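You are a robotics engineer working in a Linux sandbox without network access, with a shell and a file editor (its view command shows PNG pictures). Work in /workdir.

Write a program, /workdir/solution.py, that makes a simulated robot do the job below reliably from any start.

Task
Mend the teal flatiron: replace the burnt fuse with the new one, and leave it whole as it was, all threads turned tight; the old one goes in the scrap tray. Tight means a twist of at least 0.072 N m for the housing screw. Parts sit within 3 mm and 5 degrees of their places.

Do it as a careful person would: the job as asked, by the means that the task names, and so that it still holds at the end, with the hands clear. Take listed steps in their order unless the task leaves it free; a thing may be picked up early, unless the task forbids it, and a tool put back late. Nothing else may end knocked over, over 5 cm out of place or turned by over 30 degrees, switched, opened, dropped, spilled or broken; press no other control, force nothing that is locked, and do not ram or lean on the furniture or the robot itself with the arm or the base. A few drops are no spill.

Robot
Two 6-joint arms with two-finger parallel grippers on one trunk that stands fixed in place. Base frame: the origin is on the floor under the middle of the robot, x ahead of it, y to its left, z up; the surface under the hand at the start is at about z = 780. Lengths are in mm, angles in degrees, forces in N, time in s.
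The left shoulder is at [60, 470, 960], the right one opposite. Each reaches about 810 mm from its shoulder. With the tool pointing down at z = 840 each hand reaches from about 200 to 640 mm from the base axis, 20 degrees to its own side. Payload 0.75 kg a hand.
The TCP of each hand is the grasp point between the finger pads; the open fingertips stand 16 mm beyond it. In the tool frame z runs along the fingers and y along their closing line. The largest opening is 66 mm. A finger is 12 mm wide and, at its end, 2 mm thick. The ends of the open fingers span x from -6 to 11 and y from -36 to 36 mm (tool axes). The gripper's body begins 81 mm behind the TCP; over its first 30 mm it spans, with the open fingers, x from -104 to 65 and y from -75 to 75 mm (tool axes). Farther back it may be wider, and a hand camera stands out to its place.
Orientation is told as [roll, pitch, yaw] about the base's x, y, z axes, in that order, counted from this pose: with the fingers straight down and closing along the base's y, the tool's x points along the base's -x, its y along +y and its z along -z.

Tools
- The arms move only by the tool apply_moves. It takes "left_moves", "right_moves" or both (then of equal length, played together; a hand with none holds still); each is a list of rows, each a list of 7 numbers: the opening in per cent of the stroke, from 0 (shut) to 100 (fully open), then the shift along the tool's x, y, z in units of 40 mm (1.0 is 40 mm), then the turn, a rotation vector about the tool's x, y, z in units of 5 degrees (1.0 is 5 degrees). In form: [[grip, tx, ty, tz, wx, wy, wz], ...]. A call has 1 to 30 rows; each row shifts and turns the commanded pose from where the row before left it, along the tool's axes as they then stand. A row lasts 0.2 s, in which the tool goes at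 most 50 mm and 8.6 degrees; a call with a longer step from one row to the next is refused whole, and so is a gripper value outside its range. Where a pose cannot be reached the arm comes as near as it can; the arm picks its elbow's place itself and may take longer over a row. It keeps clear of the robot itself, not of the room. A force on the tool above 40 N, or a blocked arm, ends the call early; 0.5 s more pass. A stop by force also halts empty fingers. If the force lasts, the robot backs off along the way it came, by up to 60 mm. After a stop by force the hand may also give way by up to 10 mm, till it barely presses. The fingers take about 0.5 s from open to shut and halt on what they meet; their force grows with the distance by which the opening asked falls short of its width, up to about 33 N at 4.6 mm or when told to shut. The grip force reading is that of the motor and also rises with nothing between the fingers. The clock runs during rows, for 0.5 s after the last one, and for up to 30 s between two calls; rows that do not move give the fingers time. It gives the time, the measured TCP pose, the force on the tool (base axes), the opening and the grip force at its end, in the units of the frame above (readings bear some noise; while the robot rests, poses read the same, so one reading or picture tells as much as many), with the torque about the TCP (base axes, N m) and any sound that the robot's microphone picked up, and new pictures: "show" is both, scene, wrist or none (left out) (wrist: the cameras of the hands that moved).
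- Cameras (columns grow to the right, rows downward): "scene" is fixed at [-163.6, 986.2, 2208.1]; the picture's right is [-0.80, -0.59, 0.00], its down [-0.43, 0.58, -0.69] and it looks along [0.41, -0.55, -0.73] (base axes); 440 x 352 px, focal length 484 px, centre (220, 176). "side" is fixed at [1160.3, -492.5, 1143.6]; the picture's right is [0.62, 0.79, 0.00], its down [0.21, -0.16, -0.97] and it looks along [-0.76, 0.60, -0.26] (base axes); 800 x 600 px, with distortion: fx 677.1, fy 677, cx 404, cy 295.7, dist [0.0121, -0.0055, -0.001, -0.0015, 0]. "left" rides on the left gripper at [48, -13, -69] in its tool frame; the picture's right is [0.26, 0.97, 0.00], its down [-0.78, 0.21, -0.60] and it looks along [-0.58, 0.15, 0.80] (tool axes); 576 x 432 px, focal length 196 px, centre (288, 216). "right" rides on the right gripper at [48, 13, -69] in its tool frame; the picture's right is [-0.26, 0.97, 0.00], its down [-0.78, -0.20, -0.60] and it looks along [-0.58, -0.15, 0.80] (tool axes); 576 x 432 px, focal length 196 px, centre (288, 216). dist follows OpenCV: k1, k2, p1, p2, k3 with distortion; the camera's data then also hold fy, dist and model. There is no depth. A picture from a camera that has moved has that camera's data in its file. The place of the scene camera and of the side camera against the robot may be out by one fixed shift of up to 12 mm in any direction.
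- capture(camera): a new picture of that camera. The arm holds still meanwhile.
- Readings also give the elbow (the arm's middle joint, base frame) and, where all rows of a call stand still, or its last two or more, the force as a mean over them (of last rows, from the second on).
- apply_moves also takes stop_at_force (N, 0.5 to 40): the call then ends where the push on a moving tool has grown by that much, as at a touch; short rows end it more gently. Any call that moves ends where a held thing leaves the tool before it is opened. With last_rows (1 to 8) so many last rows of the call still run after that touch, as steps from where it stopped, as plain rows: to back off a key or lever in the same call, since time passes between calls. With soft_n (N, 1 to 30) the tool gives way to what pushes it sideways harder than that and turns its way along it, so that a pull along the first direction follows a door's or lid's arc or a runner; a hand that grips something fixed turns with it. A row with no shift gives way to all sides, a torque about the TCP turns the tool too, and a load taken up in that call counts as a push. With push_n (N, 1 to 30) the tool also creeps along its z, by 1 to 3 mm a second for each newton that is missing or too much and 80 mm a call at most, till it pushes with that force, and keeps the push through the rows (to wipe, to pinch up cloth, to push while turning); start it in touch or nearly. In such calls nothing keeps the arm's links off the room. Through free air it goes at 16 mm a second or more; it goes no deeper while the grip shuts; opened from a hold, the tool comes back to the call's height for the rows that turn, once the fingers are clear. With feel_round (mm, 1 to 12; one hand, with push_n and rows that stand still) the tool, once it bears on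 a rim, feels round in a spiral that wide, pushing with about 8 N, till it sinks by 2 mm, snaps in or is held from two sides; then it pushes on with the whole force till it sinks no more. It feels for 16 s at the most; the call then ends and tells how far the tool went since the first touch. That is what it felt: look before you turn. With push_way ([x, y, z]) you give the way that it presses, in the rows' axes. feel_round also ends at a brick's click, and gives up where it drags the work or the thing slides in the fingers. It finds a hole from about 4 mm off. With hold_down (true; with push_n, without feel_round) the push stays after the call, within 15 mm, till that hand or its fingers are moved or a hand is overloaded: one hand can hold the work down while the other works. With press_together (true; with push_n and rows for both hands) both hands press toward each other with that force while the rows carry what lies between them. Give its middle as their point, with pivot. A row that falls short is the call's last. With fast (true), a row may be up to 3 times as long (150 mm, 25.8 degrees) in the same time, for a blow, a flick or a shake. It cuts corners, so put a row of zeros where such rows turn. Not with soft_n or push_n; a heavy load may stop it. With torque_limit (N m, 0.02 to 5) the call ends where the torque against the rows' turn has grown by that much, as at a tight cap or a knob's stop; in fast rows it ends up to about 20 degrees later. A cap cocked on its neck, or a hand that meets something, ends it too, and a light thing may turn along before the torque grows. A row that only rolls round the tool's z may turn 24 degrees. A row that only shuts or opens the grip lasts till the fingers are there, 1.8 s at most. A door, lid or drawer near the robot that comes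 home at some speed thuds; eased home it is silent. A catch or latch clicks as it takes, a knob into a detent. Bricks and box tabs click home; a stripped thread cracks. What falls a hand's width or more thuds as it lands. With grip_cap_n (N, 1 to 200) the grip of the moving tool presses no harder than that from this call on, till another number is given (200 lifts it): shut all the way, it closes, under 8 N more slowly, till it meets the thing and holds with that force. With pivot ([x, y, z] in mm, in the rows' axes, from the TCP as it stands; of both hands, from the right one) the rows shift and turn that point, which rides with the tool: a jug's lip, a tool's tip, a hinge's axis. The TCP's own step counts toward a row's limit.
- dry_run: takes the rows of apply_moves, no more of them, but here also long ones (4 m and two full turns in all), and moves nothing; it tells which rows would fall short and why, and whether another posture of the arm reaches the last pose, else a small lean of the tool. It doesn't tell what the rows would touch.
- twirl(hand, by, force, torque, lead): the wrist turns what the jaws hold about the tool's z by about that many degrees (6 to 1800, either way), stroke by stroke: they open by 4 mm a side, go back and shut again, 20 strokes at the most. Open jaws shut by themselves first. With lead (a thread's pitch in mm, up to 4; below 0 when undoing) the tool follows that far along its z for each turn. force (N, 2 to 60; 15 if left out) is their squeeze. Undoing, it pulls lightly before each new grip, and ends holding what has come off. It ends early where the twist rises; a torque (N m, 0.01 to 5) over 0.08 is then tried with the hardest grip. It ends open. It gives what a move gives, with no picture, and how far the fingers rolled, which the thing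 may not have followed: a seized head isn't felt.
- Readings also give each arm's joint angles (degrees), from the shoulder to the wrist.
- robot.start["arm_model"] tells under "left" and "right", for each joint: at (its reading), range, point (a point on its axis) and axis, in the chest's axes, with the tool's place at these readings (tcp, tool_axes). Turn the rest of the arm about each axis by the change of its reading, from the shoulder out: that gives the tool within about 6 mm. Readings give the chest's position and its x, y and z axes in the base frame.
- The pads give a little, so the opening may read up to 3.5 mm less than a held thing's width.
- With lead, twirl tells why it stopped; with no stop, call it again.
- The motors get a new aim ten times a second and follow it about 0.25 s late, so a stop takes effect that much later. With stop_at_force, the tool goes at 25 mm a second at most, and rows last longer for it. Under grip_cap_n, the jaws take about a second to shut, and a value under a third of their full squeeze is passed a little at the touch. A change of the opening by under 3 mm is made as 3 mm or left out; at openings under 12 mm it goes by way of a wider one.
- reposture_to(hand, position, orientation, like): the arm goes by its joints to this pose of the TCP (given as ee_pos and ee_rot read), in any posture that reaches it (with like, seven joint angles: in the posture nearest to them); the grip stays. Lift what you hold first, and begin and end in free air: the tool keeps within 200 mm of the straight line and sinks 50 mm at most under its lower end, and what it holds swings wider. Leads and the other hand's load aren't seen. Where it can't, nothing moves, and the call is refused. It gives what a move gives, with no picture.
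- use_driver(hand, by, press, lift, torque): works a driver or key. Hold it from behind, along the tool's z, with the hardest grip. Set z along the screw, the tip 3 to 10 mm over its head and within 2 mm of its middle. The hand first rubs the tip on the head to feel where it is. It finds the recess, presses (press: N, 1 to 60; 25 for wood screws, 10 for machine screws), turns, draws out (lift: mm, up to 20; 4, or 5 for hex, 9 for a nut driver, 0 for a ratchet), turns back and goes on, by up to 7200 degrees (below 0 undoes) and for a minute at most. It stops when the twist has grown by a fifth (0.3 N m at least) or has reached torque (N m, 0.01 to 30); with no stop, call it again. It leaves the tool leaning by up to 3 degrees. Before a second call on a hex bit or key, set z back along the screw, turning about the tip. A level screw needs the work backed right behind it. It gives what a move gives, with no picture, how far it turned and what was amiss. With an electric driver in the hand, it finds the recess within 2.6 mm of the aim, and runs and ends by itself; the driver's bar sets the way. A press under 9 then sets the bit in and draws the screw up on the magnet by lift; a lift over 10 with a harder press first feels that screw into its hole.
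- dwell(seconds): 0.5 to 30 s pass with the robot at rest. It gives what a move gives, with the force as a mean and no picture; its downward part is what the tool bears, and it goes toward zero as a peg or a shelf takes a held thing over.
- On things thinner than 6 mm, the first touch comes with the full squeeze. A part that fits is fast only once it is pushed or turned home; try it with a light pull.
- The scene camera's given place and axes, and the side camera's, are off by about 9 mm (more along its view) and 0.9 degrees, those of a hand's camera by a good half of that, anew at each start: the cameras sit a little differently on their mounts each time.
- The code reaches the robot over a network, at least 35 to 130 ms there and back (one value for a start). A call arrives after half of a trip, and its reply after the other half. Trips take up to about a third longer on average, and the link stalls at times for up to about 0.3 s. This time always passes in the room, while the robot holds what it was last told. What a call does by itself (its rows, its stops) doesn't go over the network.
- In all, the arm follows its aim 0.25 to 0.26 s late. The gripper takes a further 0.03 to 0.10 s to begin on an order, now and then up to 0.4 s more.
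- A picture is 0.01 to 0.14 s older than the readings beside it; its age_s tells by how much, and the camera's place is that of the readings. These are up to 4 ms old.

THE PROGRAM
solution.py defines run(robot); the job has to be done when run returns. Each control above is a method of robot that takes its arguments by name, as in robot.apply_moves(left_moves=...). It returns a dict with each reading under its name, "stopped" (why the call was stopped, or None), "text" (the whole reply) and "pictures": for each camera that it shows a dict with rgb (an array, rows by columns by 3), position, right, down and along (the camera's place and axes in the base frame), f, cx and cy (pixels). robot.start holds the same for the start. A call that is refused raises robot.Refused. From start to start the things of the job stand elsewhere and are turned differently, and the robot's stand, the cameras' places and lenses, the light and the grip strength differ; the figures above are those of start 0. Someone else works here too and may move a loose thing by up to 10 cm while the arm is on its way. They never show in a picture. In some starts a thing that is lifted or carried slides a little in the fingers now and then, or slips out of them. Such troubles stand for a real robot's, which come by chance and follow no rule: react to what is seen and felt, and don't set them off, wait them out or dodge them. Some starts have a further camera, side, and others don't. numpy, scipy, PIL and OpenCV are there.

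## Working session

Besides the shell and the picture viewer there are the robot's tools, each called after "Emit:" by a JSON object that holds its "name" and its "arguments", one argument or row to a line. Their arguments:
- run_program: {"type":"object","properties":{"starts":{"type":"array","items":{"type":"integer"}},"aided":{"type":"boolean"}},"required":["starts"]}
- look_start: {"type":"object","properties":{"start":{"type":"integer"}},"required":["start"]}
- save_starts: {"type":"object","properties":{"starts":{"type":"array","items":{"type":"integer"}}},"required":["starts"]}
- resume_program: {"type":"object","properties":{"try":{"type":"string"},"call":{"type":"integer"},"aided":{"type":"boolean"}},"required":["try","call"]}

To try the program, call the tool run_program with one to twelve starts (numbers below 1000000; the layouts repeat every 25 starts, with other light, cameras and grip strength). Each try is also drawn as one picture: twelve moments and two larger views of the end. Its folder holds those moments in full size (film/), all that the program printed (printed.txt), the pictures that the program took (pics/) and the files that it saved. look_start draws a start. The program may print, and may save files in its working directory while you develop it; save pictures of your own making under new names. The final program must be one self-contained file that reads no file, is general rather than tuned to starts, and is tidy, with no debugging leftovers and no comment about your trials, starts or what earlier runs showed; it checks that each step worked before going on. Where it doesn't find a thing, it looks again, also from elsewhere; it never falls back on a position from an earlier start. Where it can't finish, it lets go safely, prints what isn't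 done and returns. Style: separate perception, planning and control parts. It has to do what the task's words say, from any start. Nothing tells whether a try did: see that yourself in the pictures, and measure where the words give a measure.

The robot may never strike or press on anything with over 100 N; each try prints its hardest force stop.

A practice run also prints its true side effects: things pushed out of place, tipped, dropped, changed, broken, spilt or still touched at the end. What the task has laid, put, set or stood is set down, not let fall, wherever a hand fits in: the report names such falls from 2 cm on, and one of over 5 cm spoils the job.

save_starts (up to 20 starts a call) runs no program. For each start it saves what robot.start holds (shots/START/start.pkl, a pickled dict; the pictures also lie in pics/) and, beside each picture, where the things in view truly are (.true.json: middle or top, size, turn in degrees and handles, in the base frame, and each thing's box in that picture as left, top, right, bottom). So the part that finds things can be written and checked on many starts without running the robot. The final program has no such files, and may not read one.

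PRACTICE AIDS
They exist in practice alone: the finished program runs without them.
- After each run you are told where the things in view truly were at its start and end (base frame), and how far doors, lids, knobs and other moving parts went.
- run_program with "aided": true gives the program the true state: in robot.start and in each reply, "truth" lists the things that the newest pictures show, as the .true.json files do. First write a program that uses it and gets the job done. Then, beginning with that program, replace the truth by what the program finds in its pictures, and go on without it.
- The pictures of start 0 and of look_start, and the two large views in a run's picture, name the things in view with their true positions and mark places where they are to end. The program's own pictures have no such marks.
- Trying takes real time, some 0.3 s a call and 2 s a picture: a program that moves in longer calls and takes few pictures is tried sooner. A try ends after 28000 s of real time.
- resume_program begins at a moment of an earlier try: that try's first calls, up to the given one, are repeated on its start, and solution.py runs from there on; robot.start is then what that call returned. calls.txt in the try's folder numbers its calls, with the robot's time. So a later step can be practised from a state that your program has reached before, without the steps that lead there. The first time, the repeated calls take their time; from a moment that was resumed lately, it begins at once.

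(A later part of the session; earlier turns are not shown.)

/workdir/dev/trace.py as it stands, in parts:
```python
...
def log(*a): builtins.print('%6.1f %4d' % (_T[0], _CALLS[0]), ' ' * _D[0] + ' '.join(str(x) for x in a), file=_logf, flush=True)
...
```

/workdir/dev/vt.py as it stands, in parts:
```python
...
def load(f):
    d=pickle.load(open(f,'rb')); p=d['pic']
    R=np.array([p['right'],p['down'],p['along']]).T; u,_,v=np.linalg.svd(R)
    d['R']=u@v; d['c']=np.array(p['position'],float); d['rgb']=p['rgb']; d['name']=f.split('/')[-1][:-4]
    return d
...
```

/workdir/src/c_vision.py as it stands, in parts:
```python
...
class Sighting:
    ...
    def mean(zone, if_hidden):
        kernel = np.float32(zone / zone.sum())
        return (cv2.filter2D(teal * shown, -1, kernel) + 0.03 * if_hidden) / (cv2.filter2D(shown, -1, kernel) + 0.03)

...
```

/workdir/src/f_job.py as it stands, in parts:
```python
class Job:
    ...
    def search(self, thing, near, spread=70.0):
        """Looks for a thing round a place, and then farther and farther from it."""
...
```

```bash
cd /workdir; n=$(grep -n "NEEDLE aside 0.0" runs/062_start125/log.txt | head -1 | cut -d: -f1); sed -n "$n,$((n+62))p" runs/062_start125/log.txt | cut -c13-215 | sed 's/  */ /g; s/ tz [^ ]* gap [^ ]*//; s/focus e.*//' | grep -v VIEW
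```

```text
NEEDLE aside 0.0 went True push 2.0
 sight housing q0.83 n160 d [ 0. 0.1 -0.1 -0. 0.1 0.1] sd [0.7 0.1 0.2 0.1 0.3 0.2]
<weigh_up [-0.1 0.1 0. -0.1 -0. -0.1] F[-1.1 1.8 -1.8] 
sight iron q0.00 n0 d [0. 0. 0. 0. 0. 0.] sd [1.5 1.5 0.5 0.2 0.2 1. ]
sight iron q0.00 n0 d [0. 0. 0. 0. 0. 0.] sd [6. 6. 0.5 0.2 0.2 4. ]
 <settle [455.8 16.5 922.5] e[-0.4 -0.4 -0.8 0.3 -0.1 0. ] F[ 5. -5. -3.3] 
<thread [455.4 17.5 913.6] e[-0.4 0.2 -6.7 1.1 0.6 0. ] F[-6.4 6.1 -2. ] 
<sink [-1.83,False] [455.4 17.5 913.6] e[-0.4 0.2 -1.8 1.1 0.6 0. ] F[-6.4 6.1 -2. ] 
TRUE hous [455, 36, 876] t1 | scre [457, -71, 855] t0 | scre [453, 118, 855] t0 | sole [455, 23, 822] t0
>stir [455.8 17.2 915.5] y91.4 t19.4 [31.7 0.3 67. ]
 <sink [-1.83,False] [455.4 17.5 913.6] e[-0.4 0.2 -1.8 1.1 0.6 0. ] F[-6.4 6.1 -2. ] 
 <settle [458.1 16.8 915.2] e[-0.7 -0.4 -0.2 -0.1 0.6 -0.2] F[-2.2 0.8 -0.4] 
 <settle [458.4 19.5 915.1] e[ 1. -0.2 -0.4 0.3 0.8 -0.2] F[ 3.1 -5.5 -2.1] 
 <settle [455.3 20.2 914.6] e[ 0.7 0.4 -0.9 0.3 0.4 -0.2] F[ 5.6 -4.2 -4.6] 
 <settle [454.5 18.5 915.7] e[ 1.3 0.9 0.3 0.3 -0.1 0. ] F[ 0.3 1.9 -5.9] 
 <settle [453.2 15.6 913.1] e[-0.9 0.3 -2.3 -0.1 0.2 0. ] F[ 4.3 -5.5 -3.4] 
 <settle [455.2 14.9 915.3] e[-1.3 0. -0.2 -0.5 -0.3 -0. ] F[ 3.2 -4.5 -2.7] 
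 <settle [456.5 17. 915.1] e[-1.6 0.4 -0.4 -1. -0.4 -0.2] F[ 1. -4.2 -4.3] 
 <settle [457.8 19.5 914.6] e[ 0.3 0.8 -0.8 -0.5 -0.1 -0.1] F[-8.1 5. -0.4] 
 <settle [455.3 19.4 916. ] e[-0.2 0.1 0.6 0.1 0.1 -0.3] F[-1. 0.7 2.2] 
 <settle [454.5 18.8 913.7] e[ 0.5 0.8 -1.7 0.4 0.5 0.1] F[ 4.3 -2.3 -5.1] 
 <settle [454.8 16.8 914.6] e[ 0.6 0.6 -0.9 0. -0.1 0.1] F[ 7.3 -4.1 -1. ] 
 <settle [454.7 16.1 916.2] e[-1.1 0.7 0.8 -0.2 -0.3 -0.3] F[ 2.8 -3.2 -2.3] 
<stir True 
 sight housing q0.81 n157 d [-0.1 0.3 -0.6 -1. 0.2 -0.2] sd [0.5 0.1 0.2 0.1 0.3 0.2]
<weigh_up [-1.1 0. 0.2 -0.2 -1. 0.2] F[ 2.8 -3.2 -2.3] 
sight iron q0.00 n0 d [0. 0. 0. 0. 0. 0.] sd [1.5 1.5 0.5 0.2 0.2 1. ]
sight iron q0.00 n0 d [0. 0. 0. 0. 0. 0.] sd [6. 6. 0.5 0.2 0.2 4. ]
<settle [455.1 17.7 914.2] e[-0.7 1.6 -1.5 -0.9 -0.1 0.1] F[ 3.7 -6. -3.5] 
TRUE hous [454, 35, 876] t0 | scre [456, -73, 855] t0 | scre [453, 116, 855] t0 | sole [455, 20, 822] t0
GATE aside 0.0 [-1.83,False] ('855/0 855/0', True) -> ('855/0 855/0', True) True iron moved [0. 0. 0.] calls 50
<settle [455.4 16.1 915.4] e[-0.3 -0. -2. 0.4 -0.2 0. ] F[ 2.6 -1.9 -4.4] 
<settle [455.8 16.1 918.2] e[ 0. -0.1 -0.7 0.1 -0.6 0.2] F[ 6.7 -6.6 -3.5] 
<settle [456.6 16.1 919.7] e[ 0.8 -0.1 -1.2 -0.2 -0.7 0.2] F[ 5. -6. -4.7] 
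<settle [455.5 16. 925.6] e[-0.3 -0.1 2.6 0. -0.3 -0.1] F[ 2.7 -1.5 -3.1] 
 sight housing q0.83 n160 d [-0.1 -1.4 -0.8 -1.9 -0. 0.1] sd [0.3 0.1 0.2 0.1 0.2 0.2]
<weigh_up [-0.2 -0. 0.1 -0. -1.9 -0.1] F[-6.1 5.3 -3.7] 
sight iron q0.00 n0 d [0. 0. 0. 0. 0. 0.] sd [1.5 1.5 0.5 0.2 0.2 1. ]
sight iron q0.00 n0 d [0. 0. 0. 0. 0. 0.] sd [6. 6. 0.5 0.2 0.2 4. ]
 <settle [456.4 17.9 923.7] e[-0.4 1.2 -0. -0.7 -0.2 0.1] F[ 3.9 -3. -2.9] 
<thread [455.8 17.4 916.5] e[-0.6 0.3 -4.2 -0.4 0.2 -0.1] F[-2.4 1.2 0.4] 
<sink [-2.52,False] [455.8 17. 913.3] e[-0.6 -0. -2.5 -0.1 0.4 -0.2] F[-4.1 2.6 -1.3] 
TRUE hous [455, 35, 875] t0 | scre [454, -74, 857] t33 | scre [452, 115, 856] t32 | sole [455, 20, 822] t0
>stir [455.8 15.9 915.8] y91.5 t16.5 [29.7 0. 68.4]
 <sink [-2.52,False] [455.8 17. 913.3] e[-0. 1.1 -2.5 -0.1 0.4 -0.2] F[-4.1 2.6 -1.3] 
 <settle [458.9 15.7 917.2] e[ 0. -0.2 1.4 -0.9 -0. -0.1] F[-4.8 1.9 2.4] 
 <settle [456.7 17.9 913.8] e[-0.7 -0.4 -2. 0.5 0.2 -0.1] F[ 2.7 -6.7 -4.5] 
 <settle [455.4 17.9 915. ] e[ 0.7 -0.5 -0.8 0.5 0. 0.3] F[ 4.5 -4. -3.3] 
 <settle [454.9 16.4 913.7] e[ 1.8 0.1 -2.1 0.2 0.3 0. ] F[0.1 1.2 0.4] 
 <settle [454.8 14.2 914.6] e[ 0.6 0.2 -1.2 -0.2 -0.2 0.1] F[ 6.5 -4.3 -2.2] 
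 <settle [455.4 14.3 914.1] e[-1.2 0.8 -1.7 -0.1 -0.1 -0.3] F[-5.1 4. -2.4] 
 <settle [457.4 15.1 916.3] e[-0.7 -0.1 0.6 -0.5 -0.1 -0.1] F[ 1.5 -4.2 -2.8] 
 <settle [456.5 16. 914.1] e[-1.1 -1.3 -1.7 0.1 -0.6 -0.1] F[ 2.7 -5. -1.1] 
 <settle [454.9 17. 916.5] e[-0.6 -1. 0.7 0.3 -0.1 -0.2] F[-3.9 5. -2.9] 
 <settle [454.4 16.5 914.6] e[ 0.4 -0.2 -1.2 0.7 0.3 0. ] F[ 4.8 -2.6 1.3] 
 <settle [454.5 15. 914.9] e[ 0.2 0.1 -0.9 0.4 0.2 -0.1] F[ 0.3 2.3 -5.1] 
 <settle [455.3 13.8 914.9] e[-0.6 -0.3 -0.9 -0.1 0. 0.1] F[-2. 1.6 -5. ] 
<stir True 
 sight housing q0.82 n163 d [-0.3 -0.7 -0.4 -0.8 0.5 -0.1] sd [0.3 0.1 0.2 0.1 0.2 0.2]
```

```bash
cd /workdir; cat > dev/t_gate.py <<'EOF'
import re,glob,numpy as np
for d in sorted(glob.glob('runs/062*')):
    L=open(d+'/log.txt').read().splitlines(); out=[]
    for i,l in enumerate(L):
        if ' GATE ' not in l: continue
        j=max(k for k in range(i) if '<thread' in L[k]); t=next(L[k] for k in range(j,i) if 'TRUE' in L[k])
        g=lambda n:[(np.array(eval(a)),int(b)) for a,b in re.findall(n+r' (\[[^]]*\]) t(\d+)',t)]
        h,s,sc=g('hous'),g('sole'),g('scre')
        e=re.search(r'focus e\[([^]]*)\]',L[j]).group(1).split()
        aside=l.split()[4]
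        if aside!='0.0' or not h or not s or all(x[1]>44 for x in sc): continue
        o=h[0][0]-s[0][0]-(-1,14,52)
        out.append('(%d,%d,h%d e%s,%s,%s:%s)'%(*o,e[0],e[1],e[2],' '.join('%d'%x[1] for x in sc)))
    print(d[-3:],' '.join(out))
EOF
python3 dev/t_gate.py | cut -c1-420; grep -h "<thread" runs/062*/log.txt | grep -o 'focus e\[[^]]*\]' | tr -d '[]focuse' | awk '{printf "%d\n", $3-0.5}' | sort -n | uniq -c | tr '\n' ';'
```

```text
125 (1,-1,h2 e-1.2,1.6,-6.6:0 0) (0,1,h2 e-0.8,-0.1,-4.1:63 44)
126 (1,2,h2 e-0.9,-0.7,-4.:0) (2,0,h3 e-0.2,0.5,-5.1:39) (1,0,h1 e-0.9,-0.6,-6.7:42) (1,2,h7 e0.,0.,-0.4:0) (1,1,h1 e-1.,-1.3,-6.5:44)
127 (1,0,h2 e0.2,-0.4,-6.:42)
128 (-1,-3,h15 e-1.2,-3.8,4.1:0 6) (1,-7,h10 e-0.,-0.3,0.9:2 2) (0,-5,h7 e-0.5,0.7,-1.9:0 8) (1,-5,h7 e0.,0.1,-1.8:0 0) (2,-6,h7 e-0.9,1.1,-1.9:0 13)
129 (0,0,h4 e-0.4,-0.2,-5.1:0 1) (0,1,h4 e-1.2,1.1,-4.8:48 43) (1,-1,h1 e-0.2,0.1,-3.2:52 0)
130 (0,0,h4 e-0.6,0.3,-4.2:0 0) (0,1,h1 e-0.7,0.7,-3.8:0 41) (0,0,h4 e-0.6,1.,-5.:0 44) (0,0,h3 e-0.2,1.9,-1.9:35 64) (0,0,h4 e-0.1,0.6,-3.5:0 66) (2,-4,h7 e-0.1,0.6,-1.1:0 82) (1,-1,h4 e-0.5,1.6,-2.7:31 82) (0,0,h1 e0.5,-0.2,-1.3:43 82) (1,0,h2 e-0.4,0.2,-3.1:43 81)
133 (1,1,h2 e-0.1,0.1,-5.2:30 0) (0,1,h2 e-1.2,0.2,-6.2:67 0) (1,1,h2 e-1.3,0.1,-6.2:67 0) (1,0,h2 e-1.6,0.4,-5.9:67 0) (0,1,h2 e-0.4,0.,-6.4:67 32)
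137 (1,-1,h4 e-0.7,0.7,-3.:0 2) (0,0,h4 e-1.2,0.9,-4.4:0 49) (1,0,h4 e0.4,-0.2,-4.3:0 49) (0,0,h1 e-0.9,-0.4,-3.9:0 48) (0,-1,h3 e-1.1,-0.2,-2.7:0 45) (0,-1,h2 e0.5,0.6,-3.1:1 1) (0,0,h2 e0.4,-0.1,-3.2:50 1) (-1,0,h1 e-0.4,-0.1,-4.:50 33) (-2,0,h3 e-0.3,-0.3,-1.3:50 1)
142 (0,1,h4 e-0.2,-0.1,-4.6:0 25) (2,0,h1 e-1.5,1.1,-3.:49 35) (1,0,h1 e-1.6,1.,-2.7:46 34) (1,0,h1 e-1.1,1.,-2.9:49 0) (1,0,h3 e-0.4,0.7,-5.1:50 0) (1,-1,h3 e0.9,-0.3,-5.4:82 0) (0,1,h3 e-0.7,0.5,-5.2:84 0)
147 (0,1,h2 e-1.1,0.3,-6.4:0) (0,1,h3 e-1.4,-0.1,-5.1:29) (1,1,h1 e-0.9,0.3,-6.6:0) (1,1,h3 e-1.5,-0.1,-4.9:0) (1,2,h2 e-1.5,0.7,-3.9:0)
166 (0,2,h15 e0.4,-2.4,6.8:1 4)
173 (1,0,h1 e-0.4,0.6,-3.9:0 0) (1,0,h2 e-0.,0.5,-3.7:0 0) (0,0,h2 e-0.1,0.2,-3.7:0 0) (1,0,h2 e-0.9,0.6,-3.5:76 0) (1,0,h2 e-1.,0.9,-5.5:76 0) (2,-1,h3 e-0.1,-0.,-4.7:76 0) (0,-1,h2 e-0.8,0.3,-3.6:77 0)
      2 -11;      4 -10;      5 -9;      5 -8;     33 -7;     49 -6;     37 -5;     45 -4;     39 -3;     12 -2;      7 -1;      2 0;      2 1;      1 3;      1 6;      1 8;
```

```bash
cd /workdir; cat > dev/t_sh.py <<'EOF'
import pickle,glob,numpy as np,re
np.set_printoptions(precision=2,suppress=True,linewidth=200)
for d in sorted(glob.glob('runs/062*')):
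    M={m[0]:m for m in pickle.load(open(d+'/moves.pkl','rb'))}
    calls=[int(l.split()[1]) for l in open(d+'/log.txt') if '<thread' in l]
    R=[]
    for c in calls:
        if c in M:
            _,side,q0,c0,n,q1,c1,F,_=M[c]; R.append(np.r_[(c1-q1)[1],(q1-q0)[[1,0,2,3,4]],(c0-q0)[1],(c1-c0)[1]])
    R=np.array(R); print(d[-3:],len(R),'lead',R[:,0].mean().round(2),R[:,0].std().round(2),'dq mean',R[:,1:6].mean(0),'sd',R[:,1:6].std(0),'corr step',np.corrcoef(R[:,0],R[:,7])[0,1].round(2),'leads',R[:9,0])
EOF
python3 dev/t_sh.py; grep -h "slipped" runs/0[45-6]*/log.txt | sed 's/.*Mishap the //; s/ slipped.*//' | sort | uniq -c; grep -h ">pick" runs/0[45-6]*/log.txt | sed 's/.*>pick //; s/ grip.*//' | sort | uniq -c; grep -h "DROP" runs/0[45-6]*/log.txt | sed 's/.*DROP //; s/ from.*//' | sort | uniq -c
```

```text
125 24 lead -0.51 0.31 dq mean [ 0.81  0.01  0.16  0.07 -0.02] sd [0.32 0.07 0.5  0.08 0.32] corr step 0.05 leads [-0.33 -1.08 -0.7  -0.38 -0.9  -0.72 -0.71 -0.1  -0.31]
126 28 lead -0.63 0.25 dq mean [ 0.89  0.01  0.04 -0.01  0.05] sd [0.25 0.04 0.39 0.09 0.3 ] corr step 0.14 leads [-0.72  0.02 -0.58 -0.85 -0.49 -0.69 -0.64 -0.92 -0.68]
127 16 lead -0.54 0.24 dq mean [ 0.82 -0.    0.1   0.01 -0.16] sd [0.26 0.03 0.26 0.05 0.23] corr step -0.09 leads [-0.5  -0.17 -0.71 -0.59 -0.36 -0.58 -0.53 -0.85 -0.71]
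128 10 lead -0.05 0.3 dq mean [ 0.38 -0.03  0.06  0.07 -0.1 ] sd [0.31 0.03 0.13 0.09 0.15] corr step -0.62 leads [-0.55 -0.51  0.38  0.26  0.28  0.13 -0.04 -0.1  -0.19]
129 21 lead -0.6 0.3 dq mean [ 0.91 -0.02  0.09  0.03 -0.03] sd [0.32 0.04 0.41 0.06 0.37] corr step -0.31 leads [-0.74 -0.98 -0.66 -0.53 -0.34 -0.42 -0.46 -0.18 -0.4 ]
130 24 lead -0.31 0.17 dq mean [ 0.71  0.    0.04  0.01 -0.04] sd [0.16 0.03 0.09 0.06 0.13] corr step 0.01 leads [-0.32 -0.49 -0.47 -0.34 -0.4  -0.42 -0.51 -0.57 -0.18]
133 16 lead -0.43 0.37 dq mean [ 0.69  0.    0.24 -0.03 -0.17] sd [0.34 0.02 0.53 0.06 0.34] corr step -0.18 leads [ 0.18 -0.61 -0.74 -0.42 -0.14 -0.62  0.16 -0.32 -0.06]
137 23 lead -0.31 0.2 dq mean [ 0.67 -0.05  0.1   0.04 -0.15] sd [0.22 0.05 0.24 0.06 0.22] corr step -0.51 leads [-0.28 -0.19 -0.47 -0.19 -0.79 -0.32  0.05 -0.39 -0.53]
142 22 lead -0.39 0.35 dq mean [ 0.71  0.01  0.15  0.   -0.07] sd [0.31 0.03 0.43 0.04 0.26] corr step -0.22 leads [-0.98  0.35 -0.85 -0.44 -0.24  0.25 -0.01 -0.3   0.01]
147 15 lead -0.58 0.17 dq mean [ 0.9  -0.01  0.06 -0.01 -0.05] sd [0.16 0.04 0.12 0.07 0.12] corr step 0.17 leads [-0.9  -0.65 -0.68 -0.51 -0.44 -0.51 -0.61 -0.62 -0.49]
166 16 lead -0.23 0.43 dq mean [ 0.61 -0.01  0.09  0.06 -0.08] sd [0.29 0.06 0.22 0.07 0.21] corr step -0.88 leads [-0.59 -0.28  0.65 -0.11 -0.27 -0.38 -0.37 -0.53 -0.63]
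173 27 lead -0.37 0.2 dq mean [ 0.78 -0.01  0.1   0.02 -0.11] sd [0.23 0.03 0.12 0.06 0.12] corr step 0.04 leads [-0.46 -0.57 -0.34 -0.39 -0.27 -0.17 -0.23 -0.12 -0.21]
      3 burnt fuse
     29 housing
      1 new fuse
     13 skirt
     11 tank
     40 burnt fuse
     68 heel rest
    162 housing
     24 new fuse
     52 skirt
     55 tank
      3 burnt fuse
     25 housing
      1 new fuse
      9 skirt
     10 tank
```

```bash
cd /workdir && wc -l src/*
```

```text
   127 src/a_geometry.py
    43 src/b_calib.py
   191 src/c_shapes.py
   493 src/c_vision.py
   467 src/d_plan.py
   221 src/e_arm.py
   779 src/f_job.py
  2321 total
```

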